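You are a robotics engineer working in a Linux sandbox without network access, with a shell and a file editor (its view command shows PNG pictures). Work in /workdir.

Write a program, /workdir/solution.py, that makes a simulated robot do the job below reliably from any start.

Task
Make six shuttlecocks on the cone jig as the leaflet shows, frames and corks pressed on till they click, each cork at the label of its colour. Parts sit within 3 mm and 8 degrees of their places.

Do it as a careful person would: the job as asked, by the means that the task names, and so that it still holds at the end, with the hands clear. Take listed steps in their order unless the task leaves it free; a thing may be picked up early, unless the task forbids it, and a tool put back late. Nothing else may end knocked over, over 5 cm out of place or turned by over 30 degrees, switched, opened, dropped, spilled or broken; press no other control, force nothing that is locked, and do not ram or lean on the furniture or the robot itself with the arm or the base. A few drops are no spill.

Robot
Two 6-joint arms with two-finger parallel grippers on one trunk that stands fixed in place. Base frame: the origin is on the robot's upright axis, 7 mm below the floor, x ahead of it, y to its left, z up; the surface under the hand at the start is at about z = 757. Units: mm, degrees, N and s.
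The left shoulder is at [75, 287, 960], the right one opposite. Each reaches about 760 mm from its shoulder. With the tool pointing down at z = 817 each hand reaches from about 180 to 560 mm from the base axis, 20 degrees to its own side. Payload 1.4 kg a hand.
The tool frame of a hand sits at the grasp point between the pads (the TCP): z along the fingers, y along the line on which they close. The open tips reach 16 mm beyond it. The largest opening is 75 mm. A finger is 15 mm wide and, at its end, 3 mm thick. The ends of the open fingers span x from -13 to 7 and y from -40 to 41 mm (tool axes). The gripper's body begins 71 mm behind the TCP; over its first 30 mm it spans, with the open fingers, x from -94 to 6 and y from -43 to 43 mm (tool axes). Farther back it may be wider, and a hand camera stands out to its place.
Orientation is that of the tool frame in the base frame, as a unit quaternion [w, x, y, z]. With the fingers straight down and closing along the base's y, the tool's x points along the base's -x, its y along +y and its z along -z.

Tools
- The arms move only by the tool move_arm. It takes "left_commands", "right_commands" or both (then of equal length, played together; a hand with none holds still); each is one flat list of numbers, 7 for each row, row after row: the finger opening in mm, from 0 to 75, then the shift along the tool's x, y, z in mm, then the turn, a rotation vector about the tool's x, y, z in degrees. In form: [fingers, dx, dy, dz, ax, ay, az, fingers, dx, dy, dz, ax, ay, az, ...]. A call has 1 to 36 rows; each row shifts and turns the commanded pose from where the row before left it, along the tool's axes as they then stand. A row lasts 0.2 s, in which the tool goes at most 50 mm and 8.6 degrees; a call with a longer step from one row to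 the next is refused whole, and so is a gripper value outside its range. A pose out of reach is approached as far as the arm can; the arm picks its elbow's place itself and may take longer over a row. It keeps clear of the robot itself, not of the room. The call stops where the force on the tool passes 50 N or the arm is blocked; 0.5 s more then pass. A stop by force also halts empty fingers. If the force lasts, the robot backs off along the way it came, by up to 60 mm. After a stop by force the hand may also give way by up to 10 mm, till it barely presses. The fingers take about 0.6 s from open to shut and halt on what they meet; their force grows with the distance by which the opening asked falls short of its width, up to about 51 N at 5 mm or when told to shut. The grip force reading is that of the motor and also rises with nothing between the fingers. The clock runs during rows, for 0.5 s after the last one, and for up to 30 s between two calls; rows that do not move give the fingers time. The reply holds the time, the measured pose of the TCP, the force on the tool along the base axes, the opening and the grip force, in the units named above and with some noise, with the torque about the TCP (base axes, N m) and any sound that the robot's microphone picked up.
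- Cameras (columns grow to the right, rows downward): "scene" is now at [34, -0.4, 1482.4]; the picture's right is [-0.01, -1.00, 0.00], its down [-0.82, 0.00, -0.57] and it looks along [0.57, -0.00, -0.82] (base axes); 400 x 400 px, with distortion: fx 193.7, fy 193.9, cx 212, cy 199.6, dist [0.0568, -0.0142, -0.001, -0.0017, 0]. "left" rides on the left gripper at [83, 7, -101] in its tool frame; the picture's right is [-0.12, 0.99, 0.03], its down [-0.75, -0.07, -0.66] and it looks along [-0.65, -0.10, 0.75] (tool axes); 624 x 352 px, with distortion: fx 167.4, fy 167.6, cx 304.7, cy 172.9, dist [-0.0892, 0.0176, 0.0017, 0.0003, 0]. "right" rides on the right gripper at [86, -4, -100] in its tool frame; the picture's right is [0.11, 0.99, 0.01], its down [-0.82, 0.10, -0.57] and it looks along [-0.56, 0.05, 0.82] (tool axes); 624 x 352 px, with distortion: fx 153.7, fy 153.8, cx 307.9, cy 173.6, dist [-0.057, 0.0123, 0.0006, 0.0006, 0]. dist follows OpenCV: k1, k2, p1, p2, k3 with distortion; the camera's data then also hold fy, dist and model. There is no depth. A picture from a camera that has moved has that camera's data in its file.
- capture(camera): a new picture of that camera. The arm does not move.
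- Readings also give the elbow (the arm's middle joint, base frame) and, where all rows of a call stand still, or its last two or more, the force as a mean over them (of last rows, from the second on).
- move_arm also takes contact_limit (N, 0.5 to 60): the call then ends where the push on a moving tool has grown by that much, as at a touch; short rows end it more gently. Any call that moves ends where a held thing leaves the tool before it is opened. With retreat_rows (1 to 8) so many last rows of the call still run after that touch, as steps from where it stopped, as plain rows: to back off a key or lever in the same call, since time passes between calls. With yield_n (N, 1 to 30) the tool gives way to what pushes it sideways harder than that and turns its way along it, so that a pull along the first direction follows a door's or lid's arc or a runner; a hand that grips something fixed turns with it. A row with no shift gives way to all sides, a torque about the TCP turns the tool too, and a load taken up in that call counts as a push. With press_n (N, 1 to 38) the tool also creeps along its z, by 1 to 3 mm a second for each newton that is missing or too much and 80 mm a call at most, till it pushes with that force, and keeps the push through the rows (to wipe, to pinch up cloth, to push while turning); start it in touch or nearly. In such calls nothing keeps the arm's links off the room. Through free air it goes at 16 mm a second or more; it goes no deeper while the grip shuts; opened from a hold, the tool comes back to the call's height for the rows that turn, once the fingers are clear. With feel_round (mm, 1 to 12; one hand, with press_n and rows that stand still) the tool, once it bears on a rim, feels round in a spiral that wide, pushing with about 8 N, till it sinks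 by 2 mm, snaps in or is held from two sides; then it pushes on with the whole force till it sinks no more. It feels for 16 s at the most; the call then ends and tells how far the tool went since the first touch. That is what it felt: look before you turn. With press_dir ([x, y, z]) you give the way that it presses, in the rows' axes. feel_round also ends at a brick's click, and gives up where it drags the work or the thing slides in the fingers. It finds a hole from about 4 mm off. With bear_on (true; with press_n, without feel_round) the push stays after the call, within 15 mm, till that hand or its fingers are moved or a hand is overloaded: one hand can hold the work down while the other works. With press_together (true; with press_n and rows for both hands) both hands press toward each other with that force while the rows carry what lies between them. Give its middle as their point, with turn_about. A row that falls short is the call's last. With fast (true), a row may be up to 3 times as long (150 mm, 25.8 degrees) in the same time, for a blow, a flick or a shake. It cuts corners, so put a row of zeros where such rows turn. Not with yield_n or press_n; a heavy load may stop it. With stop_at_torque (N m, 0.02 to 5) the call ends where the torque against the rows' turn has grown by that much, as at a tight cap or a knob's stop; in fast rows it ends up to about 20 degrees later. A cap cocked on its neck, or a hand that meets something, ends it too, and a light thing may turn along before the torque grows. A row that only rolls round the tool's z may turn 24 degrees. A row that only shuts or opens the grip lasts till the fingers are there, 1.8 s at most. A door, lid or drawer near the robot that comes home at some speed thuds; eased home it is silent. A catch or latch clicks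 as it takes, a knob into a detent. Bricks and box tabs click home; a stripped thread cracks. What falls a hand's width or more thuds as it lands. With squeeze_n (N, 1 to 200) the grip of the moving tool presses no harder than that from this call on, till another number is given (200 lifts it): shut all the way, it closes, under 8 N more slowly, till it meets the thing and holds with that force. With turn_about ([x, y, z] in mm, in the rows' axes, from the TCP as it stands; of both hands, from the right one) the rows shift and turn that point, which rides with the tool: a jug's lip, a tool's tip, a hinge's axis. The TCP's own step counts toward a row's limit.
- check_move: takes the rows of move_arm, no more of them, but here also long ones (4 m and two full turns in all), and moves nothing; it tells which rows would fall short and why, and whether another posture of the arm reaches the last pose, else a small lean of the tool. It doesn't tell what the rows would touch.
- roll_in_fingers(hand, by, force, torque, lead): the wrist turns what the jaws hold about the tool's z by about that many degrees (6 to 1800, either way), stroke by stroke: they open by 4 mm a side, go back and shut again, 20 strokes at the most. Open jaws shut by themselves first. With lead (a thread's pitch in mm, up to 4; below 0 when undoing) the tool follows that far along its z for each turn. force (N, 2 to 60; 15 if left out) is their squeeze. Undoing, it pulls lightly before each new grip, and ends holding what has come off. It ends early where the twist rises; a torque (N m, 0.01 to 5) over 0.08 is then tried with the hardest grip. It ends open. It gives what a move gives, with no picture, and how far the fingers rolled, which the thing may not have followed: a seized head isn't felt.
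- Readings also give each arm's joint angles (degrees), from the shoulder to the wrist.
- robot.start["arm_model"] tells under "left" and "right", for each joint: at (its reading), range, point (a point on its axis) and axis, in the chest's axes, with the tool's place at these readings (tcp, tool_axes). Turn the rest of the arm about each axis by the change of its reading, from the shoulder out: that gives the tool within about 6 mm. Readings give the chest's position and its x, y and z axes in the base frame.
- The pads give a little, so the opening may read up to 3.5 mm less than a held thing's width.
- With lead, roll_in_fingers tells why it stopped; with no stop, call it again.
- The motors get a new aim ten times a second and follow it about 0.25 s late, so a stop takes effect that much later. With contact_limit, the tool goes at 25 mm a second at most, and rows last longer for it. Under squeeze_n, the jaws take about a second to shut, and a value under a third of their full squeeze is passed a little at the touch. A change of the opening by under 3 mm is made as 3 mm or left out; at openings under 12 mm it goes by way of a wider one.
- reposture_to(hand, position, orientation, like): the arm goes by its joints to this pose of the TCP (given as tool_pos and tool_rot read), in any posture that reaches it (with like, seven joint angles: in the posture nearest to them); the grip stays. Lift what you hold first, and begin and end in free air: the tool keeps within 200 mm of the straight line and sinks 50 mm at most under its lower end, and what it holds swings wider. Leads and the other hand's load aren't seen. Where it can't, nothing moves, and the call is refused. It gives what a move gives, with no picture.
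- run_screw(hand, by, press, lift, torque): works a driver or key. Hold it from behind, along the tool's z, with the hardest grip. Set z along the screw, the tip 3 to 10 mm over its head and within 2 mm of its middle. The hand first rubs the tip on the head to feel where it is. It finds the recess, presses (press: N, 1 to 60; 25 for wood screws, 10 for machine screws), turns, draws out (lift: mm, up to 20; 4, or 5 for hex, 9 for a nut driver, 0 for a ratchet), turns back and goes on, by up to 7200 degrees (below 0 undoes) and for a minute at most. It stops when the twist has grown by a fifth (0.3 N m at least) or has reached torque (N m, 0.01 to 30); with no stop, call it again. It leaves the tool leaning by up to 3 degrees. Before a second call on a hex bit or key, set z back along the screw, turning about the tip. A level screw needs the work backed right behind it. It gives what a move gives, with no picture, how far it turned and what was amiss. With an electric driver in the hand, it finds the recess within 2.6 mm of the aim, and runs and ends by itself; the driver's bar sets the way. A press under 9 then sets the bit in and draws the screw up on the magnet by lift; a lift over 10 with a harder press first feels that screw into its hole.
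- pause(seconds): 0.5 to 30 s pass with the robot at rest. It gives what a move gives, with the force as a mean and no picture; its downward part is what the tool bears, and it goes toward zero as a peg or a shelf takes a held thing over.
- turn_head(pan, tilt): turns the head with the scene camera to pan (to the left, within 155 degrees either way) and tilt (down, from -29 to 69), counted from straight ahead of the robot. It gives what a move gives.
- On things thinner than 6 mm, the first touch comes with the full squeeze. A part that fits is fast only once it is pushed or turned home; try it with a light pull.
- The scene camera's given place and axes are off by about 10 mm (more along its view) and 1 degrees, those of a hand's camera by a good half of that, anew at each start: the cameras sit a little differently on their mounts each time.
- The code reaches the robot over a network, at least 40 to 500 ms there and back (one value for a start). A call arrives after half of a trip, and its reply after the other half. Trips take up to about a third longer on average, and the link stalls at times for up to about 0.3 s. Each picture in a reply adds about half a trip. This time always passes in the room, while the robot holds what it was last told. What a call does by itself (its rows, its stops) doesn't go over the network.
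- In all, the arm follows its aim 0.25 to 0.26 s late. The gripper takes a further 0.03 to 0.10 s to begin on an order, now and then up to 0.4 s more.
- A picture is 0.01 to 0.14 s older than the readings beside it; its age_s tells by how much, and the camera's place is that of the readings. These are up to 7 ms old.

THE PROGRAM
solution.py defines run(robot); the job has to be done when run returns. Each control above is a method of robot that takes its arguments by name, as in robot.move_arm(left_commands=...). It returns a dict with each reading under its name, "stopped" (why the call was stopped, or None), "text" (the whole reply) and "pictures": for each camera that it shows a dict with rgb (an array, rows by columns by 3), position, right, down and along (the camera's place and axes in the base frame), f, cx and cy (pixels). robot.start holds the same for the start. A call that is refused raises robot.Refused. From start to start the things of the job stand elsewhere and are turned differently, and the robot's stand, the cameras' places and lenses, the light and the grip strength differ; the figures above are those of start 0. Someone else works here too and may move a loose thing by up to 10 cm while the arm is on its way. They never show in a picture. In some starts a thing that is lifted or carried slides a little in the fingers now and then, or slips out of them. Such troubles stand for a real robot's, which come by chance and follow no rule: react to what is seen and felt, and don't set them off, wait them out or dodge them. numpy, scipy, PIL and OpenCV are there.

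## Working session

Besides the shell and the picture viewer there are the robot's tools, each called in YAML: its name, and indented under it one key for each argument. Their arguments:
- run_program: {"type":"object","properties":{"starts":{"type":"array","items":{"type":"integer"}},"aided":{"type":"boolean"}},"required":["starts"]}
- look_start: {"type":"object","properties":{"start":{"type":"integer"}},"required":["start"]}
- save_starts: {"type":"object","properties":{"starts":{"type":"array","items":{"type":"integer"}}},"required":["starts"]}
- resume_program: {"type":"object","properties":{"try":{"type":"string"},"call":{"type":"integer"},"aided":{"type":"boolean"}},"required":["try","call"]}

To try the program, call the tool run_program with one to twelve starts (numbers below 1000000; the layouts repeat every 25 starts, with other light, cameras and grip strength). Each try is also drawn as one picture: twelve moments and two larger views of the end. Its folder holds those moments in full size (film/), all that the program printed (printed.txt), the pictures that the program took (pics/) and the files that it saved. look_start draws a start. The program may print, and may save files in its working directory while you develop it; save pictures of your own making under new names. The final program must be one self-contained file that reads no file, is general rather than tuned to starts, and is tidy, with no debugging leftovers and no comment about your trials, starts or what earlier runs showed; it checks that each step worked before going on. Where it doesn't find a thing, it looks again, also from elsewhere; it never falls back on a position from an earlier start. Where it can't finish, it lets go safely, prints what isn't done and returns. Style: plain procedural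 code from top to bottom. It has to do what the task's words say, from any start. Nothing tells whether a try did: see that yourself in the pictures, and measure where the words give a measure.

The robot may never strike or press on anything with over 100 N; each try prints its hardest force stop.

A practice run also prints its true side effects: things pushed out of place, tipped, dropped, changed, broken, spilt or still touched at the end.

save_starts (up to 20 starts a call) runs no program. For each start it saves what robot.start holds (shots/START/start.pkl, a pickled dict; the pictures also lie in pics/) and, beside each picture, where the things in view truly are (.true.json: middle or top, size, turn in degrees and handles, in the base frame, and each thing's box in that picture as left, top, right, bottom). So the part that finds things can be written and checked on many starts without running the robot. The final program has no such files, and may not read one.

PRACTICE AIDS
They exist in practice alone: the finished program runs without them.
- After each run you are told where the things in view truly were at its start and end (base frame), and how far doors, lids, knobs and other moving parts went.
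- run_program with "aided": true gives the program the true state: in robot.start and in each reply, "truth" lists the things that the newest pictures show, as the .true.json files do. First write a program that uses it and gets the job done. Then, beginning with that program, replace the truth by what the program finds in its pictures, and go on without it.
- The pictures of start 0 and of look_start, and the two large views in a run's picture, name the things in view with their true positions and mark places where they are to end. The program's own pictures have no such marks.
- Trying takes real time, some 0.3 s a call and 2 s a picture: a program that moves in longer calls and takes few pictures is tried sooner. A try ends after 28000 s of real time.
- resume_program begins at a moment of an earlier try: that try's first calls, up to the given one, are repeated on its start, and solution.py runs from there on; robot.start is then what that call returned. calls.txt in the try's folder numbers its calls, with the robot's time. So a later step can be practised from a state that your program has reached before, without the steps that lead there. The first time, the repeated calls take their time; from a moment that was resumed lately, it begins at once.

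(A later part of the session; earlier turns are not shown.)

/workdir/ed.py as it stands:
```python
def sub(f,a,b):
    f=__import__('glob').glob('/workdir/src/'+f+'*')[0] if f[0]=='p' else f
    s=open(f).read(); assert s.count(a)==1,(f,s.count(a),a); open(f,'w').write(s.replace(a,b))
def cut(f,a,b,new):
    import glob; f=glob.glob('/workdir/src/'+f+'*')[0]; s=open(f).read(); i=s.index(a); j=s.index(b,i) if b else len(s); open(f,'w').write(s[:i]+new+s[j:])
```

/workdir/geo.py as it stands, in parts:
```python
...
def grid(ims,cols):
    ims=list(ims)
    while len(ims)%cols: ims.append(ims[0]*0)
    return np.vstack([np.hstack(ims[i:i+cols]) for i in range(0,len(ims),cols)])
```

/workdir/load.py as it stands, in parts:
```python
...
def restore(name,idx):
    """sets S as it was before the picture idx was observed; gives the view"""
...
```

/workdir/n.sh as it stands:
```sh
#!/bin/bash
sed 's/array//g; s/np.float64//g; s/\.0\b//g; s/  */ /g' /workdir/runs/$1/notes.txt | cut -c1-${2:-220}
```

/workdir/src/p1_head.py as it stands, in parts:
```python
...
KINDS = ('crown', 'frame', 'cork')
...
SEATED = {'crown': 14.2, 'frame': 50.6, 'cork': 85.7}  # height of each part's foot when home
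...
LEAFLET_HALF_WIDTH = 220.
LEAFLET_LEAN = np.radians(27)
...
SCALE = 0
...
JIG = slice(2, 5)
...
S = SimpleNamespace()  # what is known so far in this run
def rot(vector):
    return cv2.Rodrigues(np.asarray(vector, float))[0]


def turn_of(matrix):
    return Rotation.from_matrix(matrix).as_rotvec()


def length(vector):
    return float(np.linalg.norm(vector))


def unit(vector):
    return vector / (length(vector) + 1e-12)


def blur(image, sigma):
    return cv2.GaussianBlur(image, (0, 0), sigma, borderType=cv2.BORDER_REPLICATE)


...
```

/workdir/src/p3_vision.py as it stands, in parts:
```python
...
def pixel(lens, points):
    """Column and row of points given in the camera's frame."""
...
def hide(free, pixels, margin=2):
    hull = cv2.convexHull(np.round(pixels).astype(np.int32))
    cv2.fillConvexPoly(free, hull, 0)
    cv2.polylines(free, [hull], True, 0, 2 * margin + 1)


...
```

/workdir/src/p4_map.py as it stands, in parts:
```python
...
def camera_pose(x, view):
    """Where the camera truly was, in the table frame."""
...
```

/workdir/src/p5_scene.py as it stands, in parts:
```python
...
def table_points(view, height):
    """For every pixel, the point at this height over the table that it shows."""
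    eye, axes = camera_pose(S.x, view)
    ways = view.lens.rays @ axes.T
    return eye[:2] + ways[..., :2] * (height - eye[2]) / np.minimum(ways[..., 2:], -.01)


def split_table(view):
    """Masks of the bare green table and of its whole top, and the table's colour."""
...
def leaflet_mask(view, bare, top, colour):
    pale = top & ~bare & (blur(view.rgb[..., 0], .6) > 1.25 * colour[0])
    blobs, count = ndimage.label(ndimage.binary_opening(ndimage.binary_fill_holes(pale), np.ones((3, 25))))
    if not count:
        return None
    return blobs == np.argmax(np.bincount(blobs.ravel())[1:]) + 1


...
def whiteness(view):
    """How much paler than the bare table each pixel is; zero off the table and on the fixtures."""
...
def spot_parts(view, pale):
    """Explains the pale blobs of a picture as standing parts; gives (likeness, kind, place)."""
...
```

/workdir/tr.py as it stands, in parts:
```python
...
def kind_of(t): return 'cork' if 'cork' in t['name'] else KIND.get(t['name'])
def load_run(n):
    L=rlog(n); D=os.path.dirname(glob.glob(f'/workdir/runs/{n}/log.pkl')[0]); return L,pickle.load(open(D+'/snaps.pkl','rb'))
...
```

View /workdir/v/a.png

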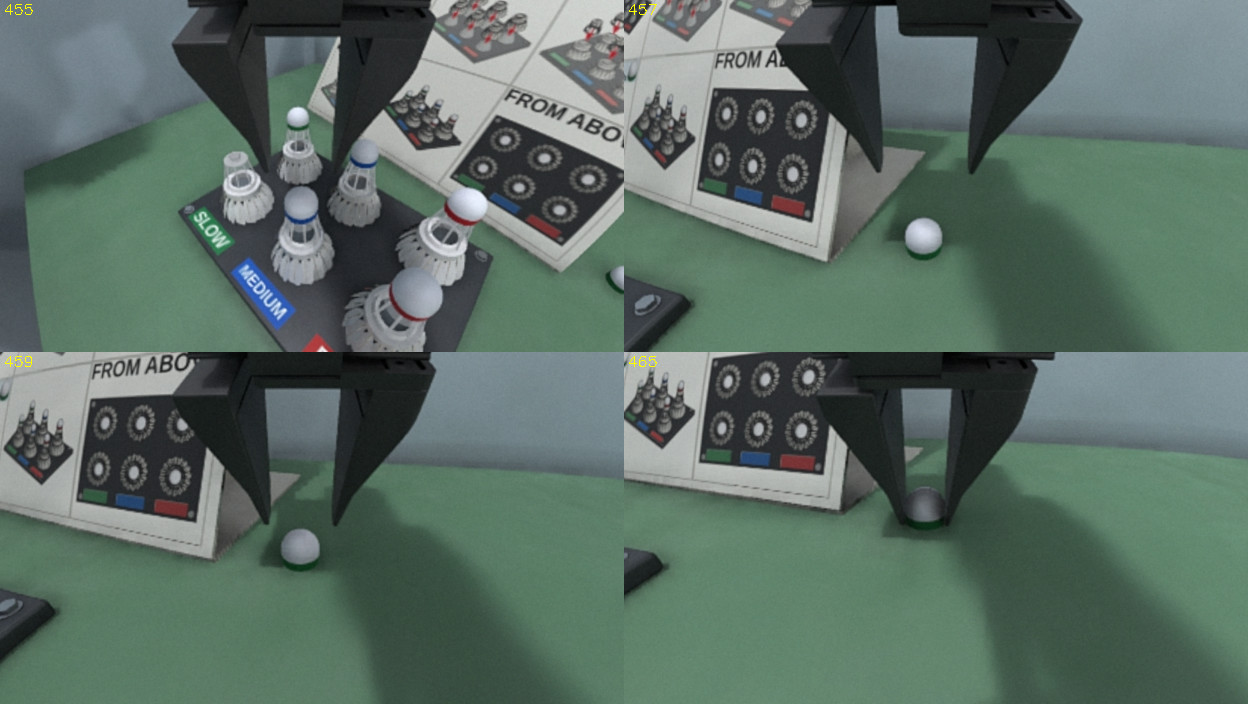

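```bash
cd /workdir && cat > t41.py <<'E'
exec(open('/workdir/tr.py').read().split("if __name__")[0])
def sheet_lines(v,im,sc):
    eye,ax=camera_pose(S.x,v)
    C=np.array([[z*np.tan(LEAFLET_LEAN),y*LEAFLET_HALF_WIDTH*S.x[0],z] for y,z in ((-1,290),(-1,0),(1,0),(1,290))])
    P=np.vstack([np.linspace(a,b,20) for a,b in zip(C,C[1:])]); P=(S.leaflet[0]+P@S.leaflet[1].T-eye)@ax; P=P[P[:,2]>.35*np.linalg.norm(P,axis=1)]
    cv2.polylines(im,[np.round((pixel(v.lens,P)+.5)*sc-.5).astype(np.int32)],False,(0,0,255),1)
ims=[]
for n in sys.argv[1:]:
    L,SN=load_run(n); i=[i for i in sorted(SN) if L[i][1]['camera']=='scene'][2]; v=restore(n,i)
    im=cv2.resize(v.rgb[...,::-1].astype(np.uint8),None,fx=2,fy=2,interpolation=cv2.INTER_CUBIC); sheet_lines(v,im,2); ims.append(im[200:480,270:570]); print(n[4:],S.leaflet[0][:2],S.x[JIG][:2],'%.0f %.0f %.2f'%(np.degrees(turn_of(S.leaflet[1])[2]),np.degrees(S.x[4]),S.x[0]))
v=restore('020_start3',457); im=v.rgb[...,::-1].astype(np.uint8).copy(); sheet_lines(v,im,1); ims.append(im[::-1,::-1][:280,60:360])
cv2.imwrite('v/a.png',grid(ims,4))
E
python3 t41.py 020_start{3,18,19,9,10,12,13}
```

```text
start3 [635.5  63.7] [464.   32.7] -9 -1 0.95
start18 [741.1  70.8] [545.6  73.3] -2 -3 1.08
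start19 [720.9 178.2] [509.1 118.7] 4 5 1.05
start9 [653.3 -28.8] [477.7  -2.7] -12 -7 0.94
start10 [723.2  86.3] [529.3  11.3] -4 -5 1.03
start12 [655.7  -8.9] [449.6  27.6] -8 -6 0.96
start13 [645.7  91.8] [454.1 103.6] 5 6 0.95
```

View /workdir/v/a.png

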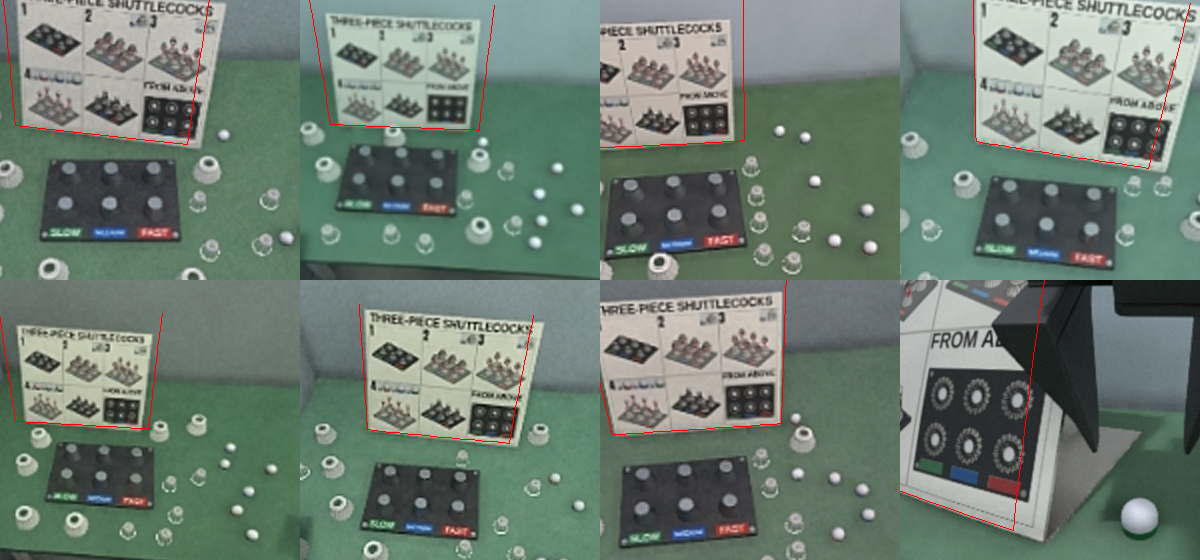

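```bash
cd /workdir && python3 - <<'E'
from ed import sub, cut
sub('p1', "LEAFLET_HALF_WIDTH = 220.\n", "")
cut('p5', "def leaflet_mask(view, bare, top, colour):", "def whiteness(view):", '''def on_leaflet(along, height):
    return S.leaflet.foot + S.leaflet.axes @ [height * np.tan(LEAFLET_LEAN), along, height]


def find_leaflet(view, bare, pale):
    """Notes the foot line and the width of the standing leaflet."""
    blobs, count = ndimage.label(ndimage.binary_opening(ndimage.binary_fill_holes(pale), np.ones((3, 25))))
    sheet = blobs == np.argmax(np.bincount(blobs.ravel(), minlength=2)[1:]) + 1
    columns = np.flatnonzero(sheet.any(0))
    foot = table_points(view, 0.)[len(sheet) - 1 - np.argmax(sheet[::-1, columns], 0), columns]
    pairs = [(a, b) for a in foot[::4] for b in foot[::4] if a[1] - b[1] > 150]
    if not pairs:
        return
    foot = foot[max((np.abs((foot - a) @ unit((b - a)[::-1] * [1, -1])) < 7 for a, b in pairs), key=np.sum)]
    slope = np.polyfit(foot[:, 1], foot[:, 0], 1)[0]
    S.leaflet = SimpleNamespace(foot=np.r_[foot.mean(0), 0], axes=rot([0, 0, -np.arctan(slope)]))
    eye, axes = camera_pose(S.x, view)
    steps, ends = np.arange(120, 340, 2), []
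    for side in (1, -1):
        points = np.array([[on_leaflet(side * along, height) for height in range(6, 110, 4)] for along in steps])
        green = cv2.remap(bare.astype(np.float32), pixel(view.lens, (points - eye) @ axes).astype(np.float32),
                          None, cv2.INTER_LINEAR).mean(1)
        ends.append(side * steps[np.argmin(np.cumsum(np.minimum(green, .4) - .2))])
    S.leaflet.foot, S.leaflet.half_width = on_leaflet(np.mean(ends), 0), (ends[0] - ends[1]) / 2


def find_surroundings(view):
    """Notes the table's edge, the wall along its left side, and the leaflet."""
    bare, top, colour = split_table(view)
    points = table_points(view, 0.)
    S.table_edge = cv2.convexHull(points[top].astype(np.float32))
    edge = np.array([points[row, np.argmax(top[row])] for row in range(len(top)) if top[row].any()])
    edge = edge[(edge[:, 0] > 330) & (edge[:, 0] < 750)]
    S.wall = np.polyfit(edge[:, 0], edge[:, 1], 1)
    find_leaflet(view, bare, top & ~bare & (blur(view.rgb[..., 0], .6) > 1.25 * colour[0]))


''')
cut('p5', "        sheet = np.array([[z * np.tan", "    return (np.maximum(pale, 0)", '''        sheet = [on_leaflet(side * S.leaflet.half_width, height) for side in (-1, 1) for height in (0, 290)]
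        hide(free, pixel(view.lens, (sheet - eye) @ axes), 1)
''')
sub('p7', "((points - S.leaflet[0]) @ S.leaflet[1]).T", "((points - S.leaflet.foot) @ S.leaflet.axes).T")
sub('p7', "LEAFLET_HALF_WIDTH * S.x[SCALE]", "S.leaflet.half_width")
E
cat > t41.py <<'E'
exec(open('/workdir/tr.py').read().split("if __name__")[0])
def sheet_lines(v,im,sc):
    eye,ax=camera_pose(S.x,v)
    C=np.array([on_leaflet(y*S.leaflet.half_width,z) for y,z in ((-1,270),(-1,0),(1,0),(1,270))])
    P=np.vstack([np.linspace(a,b,20) for a,b in zip(C,C[1:])]); P=(P-eye)@ax; P=P[P[:,2]>.35*np.linalg.norm(P,axis=1)]
    cv2.polylines(im,[np.round((pixel(v.lens,P)+.5)*sc-.5).astype(np.int32)],False,(0,0,255),1)
ims=[]; o=[]
for n in sys.argv[1:]:
    L,SN=load_run(n); I=[i for i in sorted(SN) if L[i][1]['camera']=='scene']; v=restore(n,I[2]); find_surroundings(v)
    im=cv2.resize(v.rgb[...,::-1].astype(np.uint8),None,fx=1.6,fy=1.6,interpolation=cv2.INTER_CUBIC); sheet_lines(v,im,1.6); eye,ax=camera_pose(S.x,v); u,w=(pixel(v.lens,(S.leaflet.foot-eye)@ax)*1.6).astype(int)
    ims.append(im[w-120:w+25,u-110:u+110]); o.append('%s:%.0f(%.2f)'%(n[9:],S.leaflet.half_width,S.x[0]))
    if n=='020_start3': lf=S.leaflet
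print(*o)
v=restore('020_start3',457); S.leaflet=lf; im=v.rgb[...,::-1].astype(np.uint8).copy(); sheet_lines(v,im,1); ims.append(im[::-1,::-1][135:280,100:320])
cv2.imwrite('v/a.png',grid(ims,5))
E
python3 t41.py 020_start{3,18,19,23,9,10,11,12,13,14,15,17} 017_start{1,5,8,16}
```

```text
3:214(0.95) 18:206(1.08) 19:201(1.05) 23:275(1.01) 9:224(0.94) 10:194(1.03) 11:214(0.97) 12:218(0.96) 13:202(0.95) 14:218(1.08) 15:215(1.03) 17:207(1.09) 1:227(1.04) 5:212(0.93) 8:210(1.06) 16:204(0.97)
```

View /workdir/v/a.png

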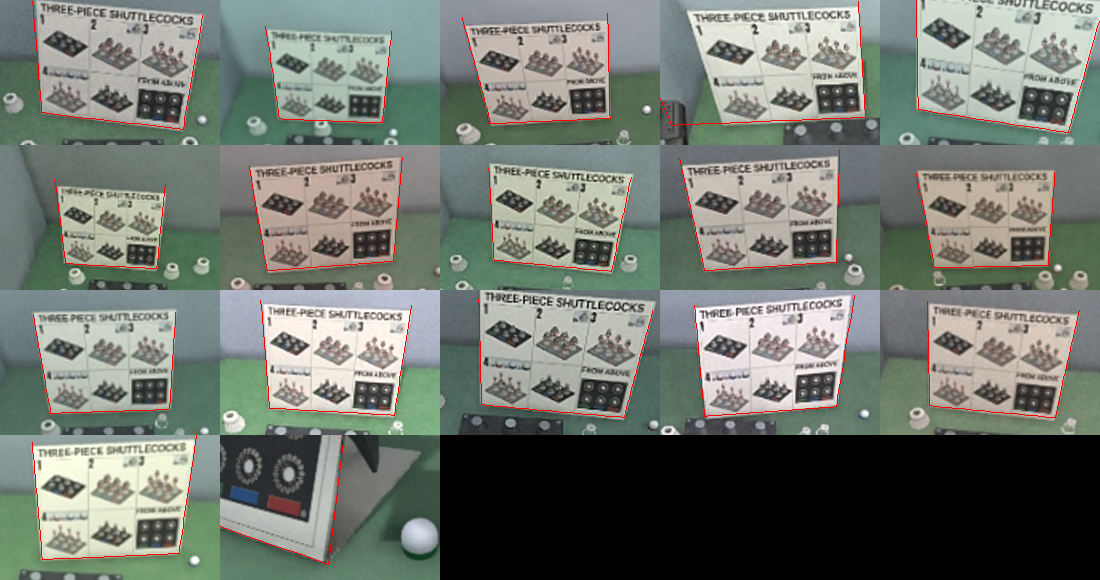

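```bash
cd /workdir && cat > t42.py <<'E'
exec(open('/workdir/tr.py').read().split("if __name__")[0])
ims=[]
for n in sys.argv[1:]:
    L,SN=load_run(n); I=[i for i in sorted(SN) if L[i][1]['camera']=='scene']; v=restore(n,I[2]); find_surroundings(v); w=whiteness(v); eye,ax=camera_pose(S.x,v)
    P=pixel(v.lens,(np.array([[230,520,0],[230,-500,0],[850,0,0]])-eye)@ax).astype(int); sl=slice(P[2,1],P[:2,1].max()),slice(max(P[0,0],0),P[1,0])
    sp=spot_parts(v,w); print(n,[(round(a,2),k,*p[:2].astype(int).tolist()) for a,k,p in sp[15:]],[sum(s[1]==k and s[0]>.55 for s in sp) for k in KINDS])
    for im in (v.rgb[...,::-1].astype(np.uint8),np.dstack([np.clip(w*150,0,255),np.clip(w*150+60*split_table(v)[0],0,255),np.clip(w*150,0,255)]).astype(np.uint8)): ims.append(cv2.resize(im[sl],(560,280),interpolation=cv2.INTER_CUBIC))
cv2.imwrite('v/a.png',grid(ims,2))
E
python3 t42.py 020_start{23,11,15}
```

```text
020_start23 [(0.87, 'frame', 340, -119), (0.87, 'frame', 566, -114), (0.85, 'crown', 274, 431)] [6, 6, 6]
020_start11 [(0.84, 'frame', 579, -99), (0.79, 'crown', 606, -181), (0.73, 'frame', 378, 76)] [6, 5, 7]
020_start15 [(0.84, 'frame', 504, -235), (0.82, 'frame', 669, -115), (0.82, 'crown', 535, 255), (0.62, 'cork', 495, -673)] [6, 5, 8]
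```

View /workdir/v/a.png

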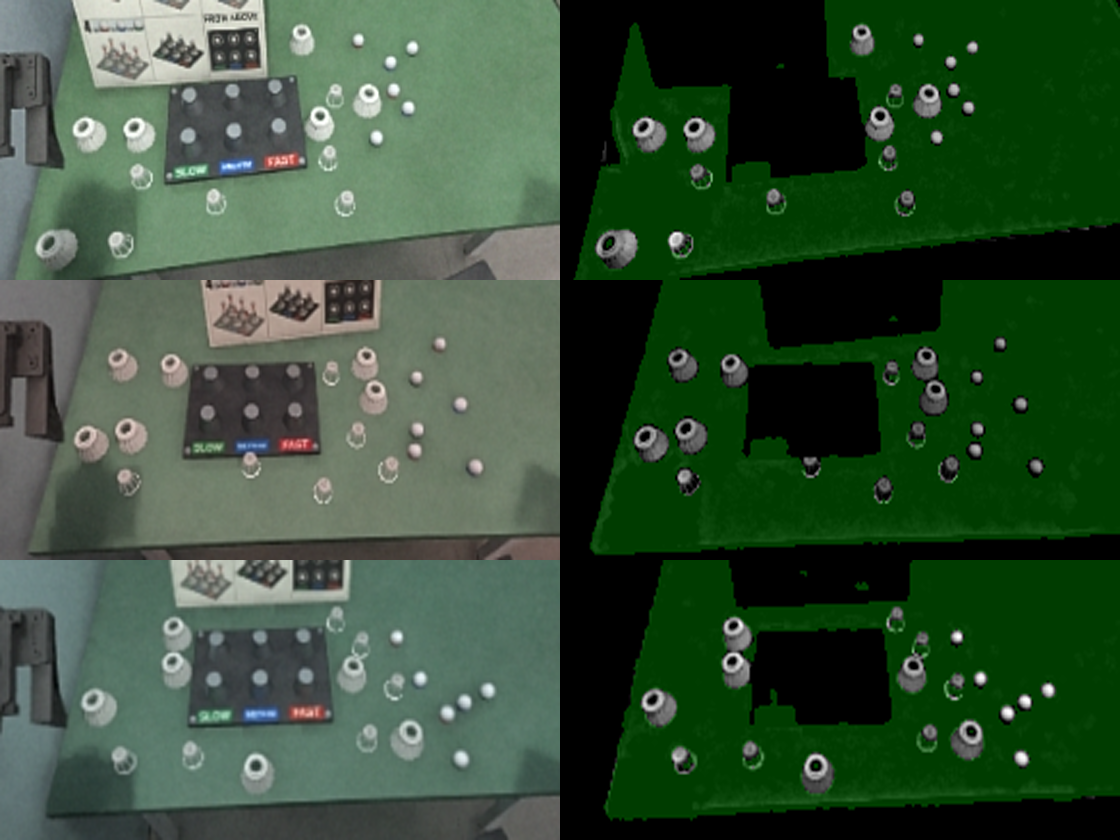

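```bash
cd /workdir && python3 - <<'E'
from ed import sub
sub('p5', "np.arange(120, 340, 2), []", "np.arange(150, 270, 2), []")
sub('p5', "np.minimum(green, .4) - .2", "np.minimum(green, .6) - .15")
E
python3 t41.py 020_start{3,18,19,23,9,10,11,12,13,14,15,17} 017_start{1,5,8,16}
cat > t43.py <<'E'
exec(open('/workdir/tr.py').read().split("if __name__")[0]); import re
num=lambda s:[float(v) for v in re.findall(r'-?\d+\.?\d*',s)]; R={}
for n in sys.argv[1:]:
    L,SN=load_run(n); sc=pickle.loads(SN[max(SN)])['x'][0]; H={'crown':20,'frame':20.3,'cork':11.5}
    z0=np.mean([v for t in L[0][2]['truth'] for v in (t['foot_top_z'][0],t['centre'][2]-H[kind_of(t)]*sc,t['foot_top_z'][1]-2*H[kind_of(t)]*sc)])
    for l in open(f'runs/{n}/notes.txt'):
        w=l.split()
        if w[1]=='pick': kind,h=w[2],w[3]
        if w[1]=='hover': hv=num(l)[1:]
        if w[1]=='peck':
            i,k,*off=num(l); d=L[int(i)][2]; p=np.array(d[h+'_tool_pos'])
            T=[t for t in d.get('truth',[]) if kind_of(t)==kind and length(t['centre'][:2]-p[:2])<30]
            z=(T[0]['centre'][2]-z0)/sc-SEATED[kind]-H[kind] if T else np.nan
            R.setdefault(kind,[]).append([k,*off,z,T[0]['tilt'] if T else np.nan,*hv,int(n[9:]),i])
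for k,v in R.items():
    v=np.array(v); f=v[v[:,0]==0]; print(k,len(v),len(f),'first: z pct',np.percentile(f[:,3],[5,50,90]),'drift',(f[:,1:3]-f[:,6:8]).mean(0),(f[:,1:3]-f[:,6:8]).std(0),'est-true',np.nanmean(v[:,3]-v[:,4]).round(1),np.nanstd(v[:,3]-v[:,4]).round(1))
    print('  ',' '.join('%d:%d %.1f/%.1f t%.0f'%(r[9],r[10],r[3],r[4],r[5]) for r in v if r[3]>2.5 and r[0]<3))
E
python3 t43.py 020_start{3,18,19,23,9,10,11,12,13,14,15,17}; ./n.sh 020_start19 | sed -n '/^\[4[2-5][0-9]\]/p' | cut -c1-80 | head -6; python3 tr.py 020_start19 418 447 | cut -c1-120;  ./n.sh 020_start10 | sed -n '2,7p'
```

```text
3:213(0.95) 18:205(1.08) 19:201(1.05) 23:205(1.01) 9:224(0.94) 10:194(1.03) 11:213(0.97) 12:217(0.96) 13:202(0.95) 14:217(1.08) 15:215(1.03) 17:206(1.09) 1:227(1.04) 5:211(0.93) 8:209(1.06) 16:204(0.97)
crown 90 72 first: z pct [-0.5  0.7  2. ] drift [-0.5 -0. ] [0.8 0.7] est-true 0.1 1.3
   3:130 2.7/0.6 t0 3:134 2.9/0.6 t0 3:138 8.4/5.9 t0 19:63 2.9/2.1 t6 10:120 3.1/5.5 t4 11:127 6.7/5.3 t2 11:133 6.3/5.3 t4 13:138 2.7/0.6 t0 13:144 2.9/0.6 t0 13:148 2.8/0.6 t0 15:58 5.0/6.3 t3
frame 83 72 first: z pct [1.  1.6 2.1] drift [-0.6 -0. ] [0.6 0.7] est-true 0.5 0.6
   9:301 2.8/nan tnan 9:305 3.2/nan tnan 9:309 6.1/nan tnan 13:206 2.9/1.9 t0 13:210 2.6/1.9 t0 13:214 2.7/1.9 t0 17:239 2.7/0.7 t0 17:243 2.8/0.7 t0 17:247 2.6/0.7 t0
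cork 86 72 first: z pct [1.1 1.6 2.4] drift [-0.8  0. ] [1.  0.6] est-true 0.3 0.5
   18:493 5.2/nan tnan 9:389 5.4/5.2 t0 9:397 5.7/5.2 t0 9:405 5.7/5.2 t0 15:300 4.9/5.1 t0 17:318 5.2/4.8 t1 17:347 5.8/4.8 t1 17:355 5.3/4.8 t0 17:359 5.4/5.8 t0 17:499 5.5/4.8 t1 17:507 5.6/4.8 t1 17:511 5.3/4.8 t1
[426] pick cork right 56 [ 753.8 -154.9] off [ 0.8 -0.1 3.7]
[426] BAD WIDTH 43.30
[434] pick cork right 56 [ 754.2 -155.4] off [ 0.6 -0.3 -0.2]
[437] held 0.72 [-0.1 0.2 -0.5]
[446] set down [320. -80. 0.] False
[452] pick cork left 12 [321.9 -82. ] off [-0.8 0.9 -0.2]
418 r tcp [ 744.4 -156.6   84.9] tilt 56 op 60.4 foot - | cork[ 754 -156  772] t0 crown[561  20 796] t0
420 r tcp [ 746.3 -158.8   40.6] tilt 56 op 43.3 foot - | cork[ 754 -156  772] t0 crown[561  20 796] t0
422 r tcp [ 746.1 -155.8   40.3] tilt 56 op 43.3 foot - | cork[ 754 -156  772] t0 crown[561  20 796] t0
430 r tcp [ 745.6 -156.5   87.6] tilt 56 op 60.4 foot - | cork[ 754 -156  772] t0 crown[561  20 796] t0
432 r tcp [ 746.7 -157.4   39.9] tilt 56 op 43.3 foot - | cork[ 754 -156  772] t0 crown[561  20 796] t0
437 r tcp [ 747.4 -156.9   19. ] tilt 56 op 26.2 foot [ 755.1 -155.3    0. ] | cork[ 755 -156  772] t0 crown[561  20 796
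441 r tcp [314.2 -84.7  44.3] tilt 56 op 26.2 foot [320.  -79.6  24.8] | cork[319 -82 797] t1 crown[467  11 796] t0
446 r tcp [312.7 -87.4 152. ] tilt 55 op 43.3 foot - | cork[320 -83 772] t0 cork[467  11 862] t0
[36] pick crown right 40 [ 675.6 -172.7] off [ 0.5 -1. 0.8]
[39] held 0.15 [0.9 0.2 0.3]
[41] REACH
[43] REACH
[44] REACH
[47] set down [ 320. -220. 0.] True
```

```bash
cd /workdir && wc -l src/*.py && cat src/p1_head.py src/p2_kin.py
```

```text
  125 src/p1_head.py
  110 src/p2_kin.py
  322 src/p3_vision.py
  252 src/p4_map.py
  134 src/p5_scene.py
   72 src/p6_move.py
  193 src/p7_plan.py
  359 src/p8_job.py
 1567 total
"""Builds six shuttlecocks on the cone jig: all crowns, then all frames, then all corks.

The arms' readings are off by millimetres and degrees, so every picture is matched with drawn
models of the parts, and a Kalman filter keeps both a map of the table and the arms' errors.
Places are in the table frame: x and y as in the base frame, z = 0 on the table top.
Lengths are in mm. Sizes of the work are nominal and get multiplied by the estimated scale.
"""
from itertools import combinations
from types import SimpleNamespace

import cv2
import numpy as np
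from scipy import ndimage
from scipy.optimize import linear_sum_assignment
from scipy.spatial.transform import Rotation

HANDS = ('left', 'right')
SIDE = {'left': 1, 'right': -1}
KINDS = ('crown', 'frame', 'cork')
COLOURS = ('red', 'green', 'blue')
UP = np.array([0., 0., 1.])

# Bodies of revolution, drawn from the bottom up. A layer is (form, lower radius, lower height,
# upper radius, upper height, brightness of its side, brightness of its top).
LAYERS = {
    'crown': [('skirt', 31.3, 2.8, 21.5, 27.9, .6, .6), ('drum', 20.9, 27.9, 20.9, 36.6, .7, 1.),
              ('drum', 16.7, 36.6, 16.7, 39.9, .8, 1.), ('well', 11.9, 32.5, 11.9, 39.9, .5, 0.)],
    'frame': [('ring', 19.8, 0., 19.8, 2.8, 1.1, 1.1), ('ribs', 19., 2.5, 12.3, 34., .25, .25),
              ('skirt', 13.6, 27.5, 12.3, 34.5, .55, .55), ('drum', 12.4, 34., 12.3, 34.5, .7, .8),
              ('drum', 5.55, 34.5, 5.55, 40.6, .65, .8)],
    'cork': [('drum', 13.35, .05, 13.35, 5.85, -.05, .6), ('dome', 13.08, 5.85, 13.08, 9.83, .9, .9)],
    'cone': [('skirt', 26.8, .3, 15.65, 28.6, .15, .15), ('drum', 15.65, 28.6, 15.65, 33.6, .1, .7)],
    'label': [('label', 37., 0., 37., 0., 1., .7)],
}
MARK = {'crown': 37., 'frame': 20., 'cork': 12., 'cone': 33.6, 'label': 0.}  # height measured
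RADIUS = {'crown': 32., 'frame': 20., 'cork': 13.5}
HEIGHT = {'crown': 40., 'frame': 40.6, 'cork': 23.}
RING_BORE = 17.6
LABEL_HALF = (11.15, 34.85)
TEXT_HALF = (6.9, 30.6)

# The jig, from the middle of its six cones.
PLATE_TOP = 12.4
PLATE_MIDDLE = np.array([-11., 0.])
PLATE_HALF = np.array([106., 149.])
CONE_ROWS = (45., -45.)
CONE_COLUMNS = (95., 0., -95.)
LABEL_ROW = -97.5
SEATED = {'crown': 14.2, 'frame': 50.6, 'cork': 85.7}  # height of each part's foot when home
ENTERED = {'crown': 2.6, 'frame': 2.6, 'cork': 3.1}  # at most this much higher before the press
PERCHED = {'crown': 5.2, 'frame': 4.6, 'cork': 5.6}  # higher by this when it stands on the rim

LEAFLET_LEAN = np.radians(27)

# The arms.
SHOULDER_HEIGHT = 960.
UPPER_ARM = 264.
FOREARM = np.array([245., 0., 60.])
STRAIGHT_ELBOW = np.arctan2(FOREARM[2], FOREARM[0])
WRIST = 74.
WRIST_TO_TCP = np.array([-44., 0., -166.3])
FLIP = np.diag([-1., 1., -1.])
STIFFNESS = np.array([75., 72., 72., 9.3, 9.3, 9.3]) * 1000  # N mm per radian
TRIM_LIMIT = .15  # radians; the most by which a joint makes up for an error of the arm's base
FRICTION = np.radians([.12, .5, .25, .15, .15, .15])
SHIVER = np.radians([.35, .75, -.7, .45, .45, .4])

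# Gripping: crowns by the collar, frames by the peg with the tips on the hub, and corks by their
# straight side with the tips on the table.
TIP_CORNER = np.array([7., 0., 15.3])
TIP_HEIGHT = {'crown': 28.5, 'frame': 34.5, 'cork': 0.}
TIP_RISE = {'crown': 3., 'frame': 0., 'cork': 12.}  # how much higher the tips still get a hold
SQUEEZE = {'crown': 20., 'frame': 200., 'cork': 200.}
GRIP_WIDTH = {'crown': 41., 'frame': 10.1, 'cork': 25.5}
OPEN_WIDTH = {'crown': 57., 'frame': 17.5, 'cork': 41.}
TILTS = tuple(range(12, 61, 4))
PECKS = ((0, 0), (0, 0), (1.4, 0), (-1.4, 0), (.7, 1.2), (-.7, -1.2), (-.7, 1.2), (.7, -1.2), (2.8, 0), (-2.8, 0),
         (2.1, 1.2), (-2.1, -1.2), (-2.1, 1.2), (2.1, -1.2))
PRESS_FORCES = (5., 10., 14., 18., 21., 24., 27., 30., 33., 36., 39.)
WRIST_STRAIN = .3  # radians; not far beyond this the arm counts as blocked

# Outline of the two fingers as the hand camera sees it: tool x, distance from the pad, tool z.
FINGERS = np.array([
    [[3.3, 25.3, -68.2], [5.6, 23.8, -50.6], [6.3, 7.5, -12.6], [5.8, 2.9, 15.], [4.5, .7, 17.],
     [-8., -.1, 13.4], [-49.7, 2.1, -35.6]],
    [[6.2, 25.2, -60.6], [6.4, 25., -54.5], [6.3, 7.5, -12.4], [6.2, 2.6, 15.], [4.9, .4, 16.],
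     [-7., -.1, 13.9], [-52.9, 2.2, -40.5]]])

# Layout of the filter's state, and of each arm's share of it.
SCALE = 0
TABLE = 1
JIG = slice(2, 5)
SCENE = slice(5, 11)
ARM = {'left': slice(11, 38), 'right': slice(38, 65)}
FIRST_SPOT = 65
BASE, JOINTS, SAG, MOUNT, PLAY = (slice(0, 6), slice(6, 12), slice(12, 15), slice(15, 21),
                                  slice(21, 27))

S = SimpleNamespace()  # what is known so far in this run


def rot(vector):
    return cv2.Rodrigues(np.asarray(vector, float))[0]


def turn_of(matrix):
    return Rotation.from_matrix(matrix).as_rotvec()


def length(vector):
    return float(np.linalg.norm(vector))


def unit(vector):
    return vector / (length(vector) + 1e-12)


def blur(image, sigma):
    return cv2.GaussianBlur(image, (0, 0), sigma, borderType=cv2.BORDER_REPLICATE)


def disc_kernel(radius):
    return cv2.getStructuringElement(cv2.MORPH_ELLIPSE, (2 * radius + 1, 2 * radius + 1))


# ---------------------------------------------------------------- kinematics

def shoulder(hand):
    return np.array([60., 300. * SIDE[hand], SHOULDER_HEIGHT])


def tool_axes(yaw, tilt):
    """Fingers down and leaning by tilt toward the bearing yaw, closing on a level line."""
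    return rot([0, 0, np.radians(yaw)]) @ rot([0, np.radians(180 - tilt), 0])


def bearing(hand, point):
    way = point[:2] - shoulder(hand)[:2]
    return np.degrees(np.arctan2(way[1], way[0]))


def chain(hand, q):
    """For six joint angles in radians: the joints' pivots and axes, and the tool's pose."""
    swing = rot([0, 0, q[0]])
    upper = swing @ rot([0, q[1], 0])
    fore = upper @ rot([0, q[2] - np.pi / 2, 0])
    wrist = fore @ rot([0, q[3] - np.pi / 2, 0])
    flange = wrist @ rot([q[4], 0, 0]) @ rot([0, 0, q[5]])
    pivots = np.cumsum([shoulder(hand), 20 * swing[:, 0], UPPER_ARM * upper[:, 2], fore @ FOREARM,
                        -WRIST * wrist[:, 2], np.zeros(3)], 0)
    hinges = np.array([UP, swing[:, 1], swing[:, 1], swing[:, 1], wrist[:, 0], flange[:, 2]])
    return pivots, hinges, pivots[-1] + flange @ WRIST_TO_TCP, flange @ FLIP


def forward(hand, q):
    return chain(hand, q)[2:]


def jacobian(hand, q, point):
    """How a point that rides on the tool shifts, and how the tool turns, with each joint."""
    pivots, hinges = chain(hand, q)[:2]
    return np.hstack([np.cross(hinges, point - pivots), hinges]).T


def inverse(hand, place, axes):
    """Joint angles for a tool pose in the base frame, and the reach left over."""
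    flange = axes @ FLIP
    w = place - flange @ WRIST_TO_TCP - shoulder(hand)
    swing = np.arctan2(w[1], w[0])
    m = rot([0, 0, -swing]) @ flange
    pitch = np.arctan2(m[0, 2], m[2, 2])
    out, up = np.hypot(w[0], w[1]) - 20 + WRIST * np.sin(pitch), w[2] + WRIST * np.cos(pitch)
    fore, span = length(FOREARM), np.hypot(out, up)
    bend = np.arccos(np.clip((span ** 2 - UPPER_ARM ** 2 - fore ** 2) / (2 * UPPER_ARM * fore), -1, 1))
    lift = np.arctan2(out, up) - np.arctan2(fore * np.sin(bend), UPPER_ARM + fore * np.cos(bend))
    elbow = bend + STRAIGHT_ELBOW
    q = np.array([swing, lift, elbow, pitch + np.pi - lift - elbow,
                  -np.arcsin(np.clip(m[1, 2], -1, 1)), np.arctan2(m[1, 0], m[1, 1])])
    return q, UPPER_ARM + fore - span


def read_joints(hand, reply):
    a = reply[hand + '_joint angles']
    side = SIDE[hand]
    return np.radians([-side * a[0], a[1], a[3], a[4], side * (a[5] - 90), side * a[6]])


def read_pose(hand, reply):
    w, x, y, z = reply[hand + '_tool_rot']
    return np.array(reply[hand + '_tool_pos'], float), Rotation.from_quat([x, y, z, w]).as_matrix()


def joint_errors(x, hand, q):
    """By how much the true joint angles differ from the readings q."""
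    errors = x[ARM[hand]]
    loads = np.array([np.sin(q[1]), np.cos(q[1] + q[2] - np.pi / 2) - 1, np.sin(q[1] + q[2] + q[3])])
    trim = np.linalg.lstsq(jacobian(hand, q, shoulder(hand)), errors[BASE], rcond=None)[0]
    trim *= TRIM_LIMIT / max(TRIM_LIMIT, np.abs(trim).max())
    return errors[JOINTS] + errors[PLAY] + np.r_[0, errors[SAG] * loads, 0, 0] + trim


def corrected(x, hand, q, place, axes):
    """The true tool pose in the table frame, for a pose as it is read at the joint angles q."""
    read_place, read_axes = forward(hand, q)
    true_place, true_axes = forward(hand, q + joint_errors(x, hand, q))
    return place - read_place + true_place - x[TABLE] * UP, true_axes @ read_axes.T @ axes


def joints_for(hand, place, axes):
    """The joint readings at which the tool truly has a pose, and the reach left over."""
    true_q, spare = inverse(hand, place + S.x[TABLE] * UP, axes)
    q = true_q.copy()
    for _ in range(5):
        q[2] = max(q[2], STRAIGHT_ELBOW + .05)
        q = true_q - joint_errors(S.x, hand, q)
    return q, spare


def as_read(hand, place, axes):
    """What the readings will say when the tool truly has this pose in the table frame."""
    return forward(hand, joints_for(hand, place, axes)[0])


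def tool_pose(hand):
    return corrected(S.x, hand, read_joints(hand, S.reply), *read_pose(hand, S.reply))


def spare_reach(hand, place, axes):
    """How much farther the arm could stretch at this pose; below zero if it can't get there."""
    q, spare = joints_for(hand, place, axes)
    if np.any(np.abs(np.degrees(q)) > [140, 113, 168, 84, 80, 110]):
        return -100.
    return min(spare, 64 * max(q[2] - STRAIGHT_ELBOW, 0) ** 2)
```

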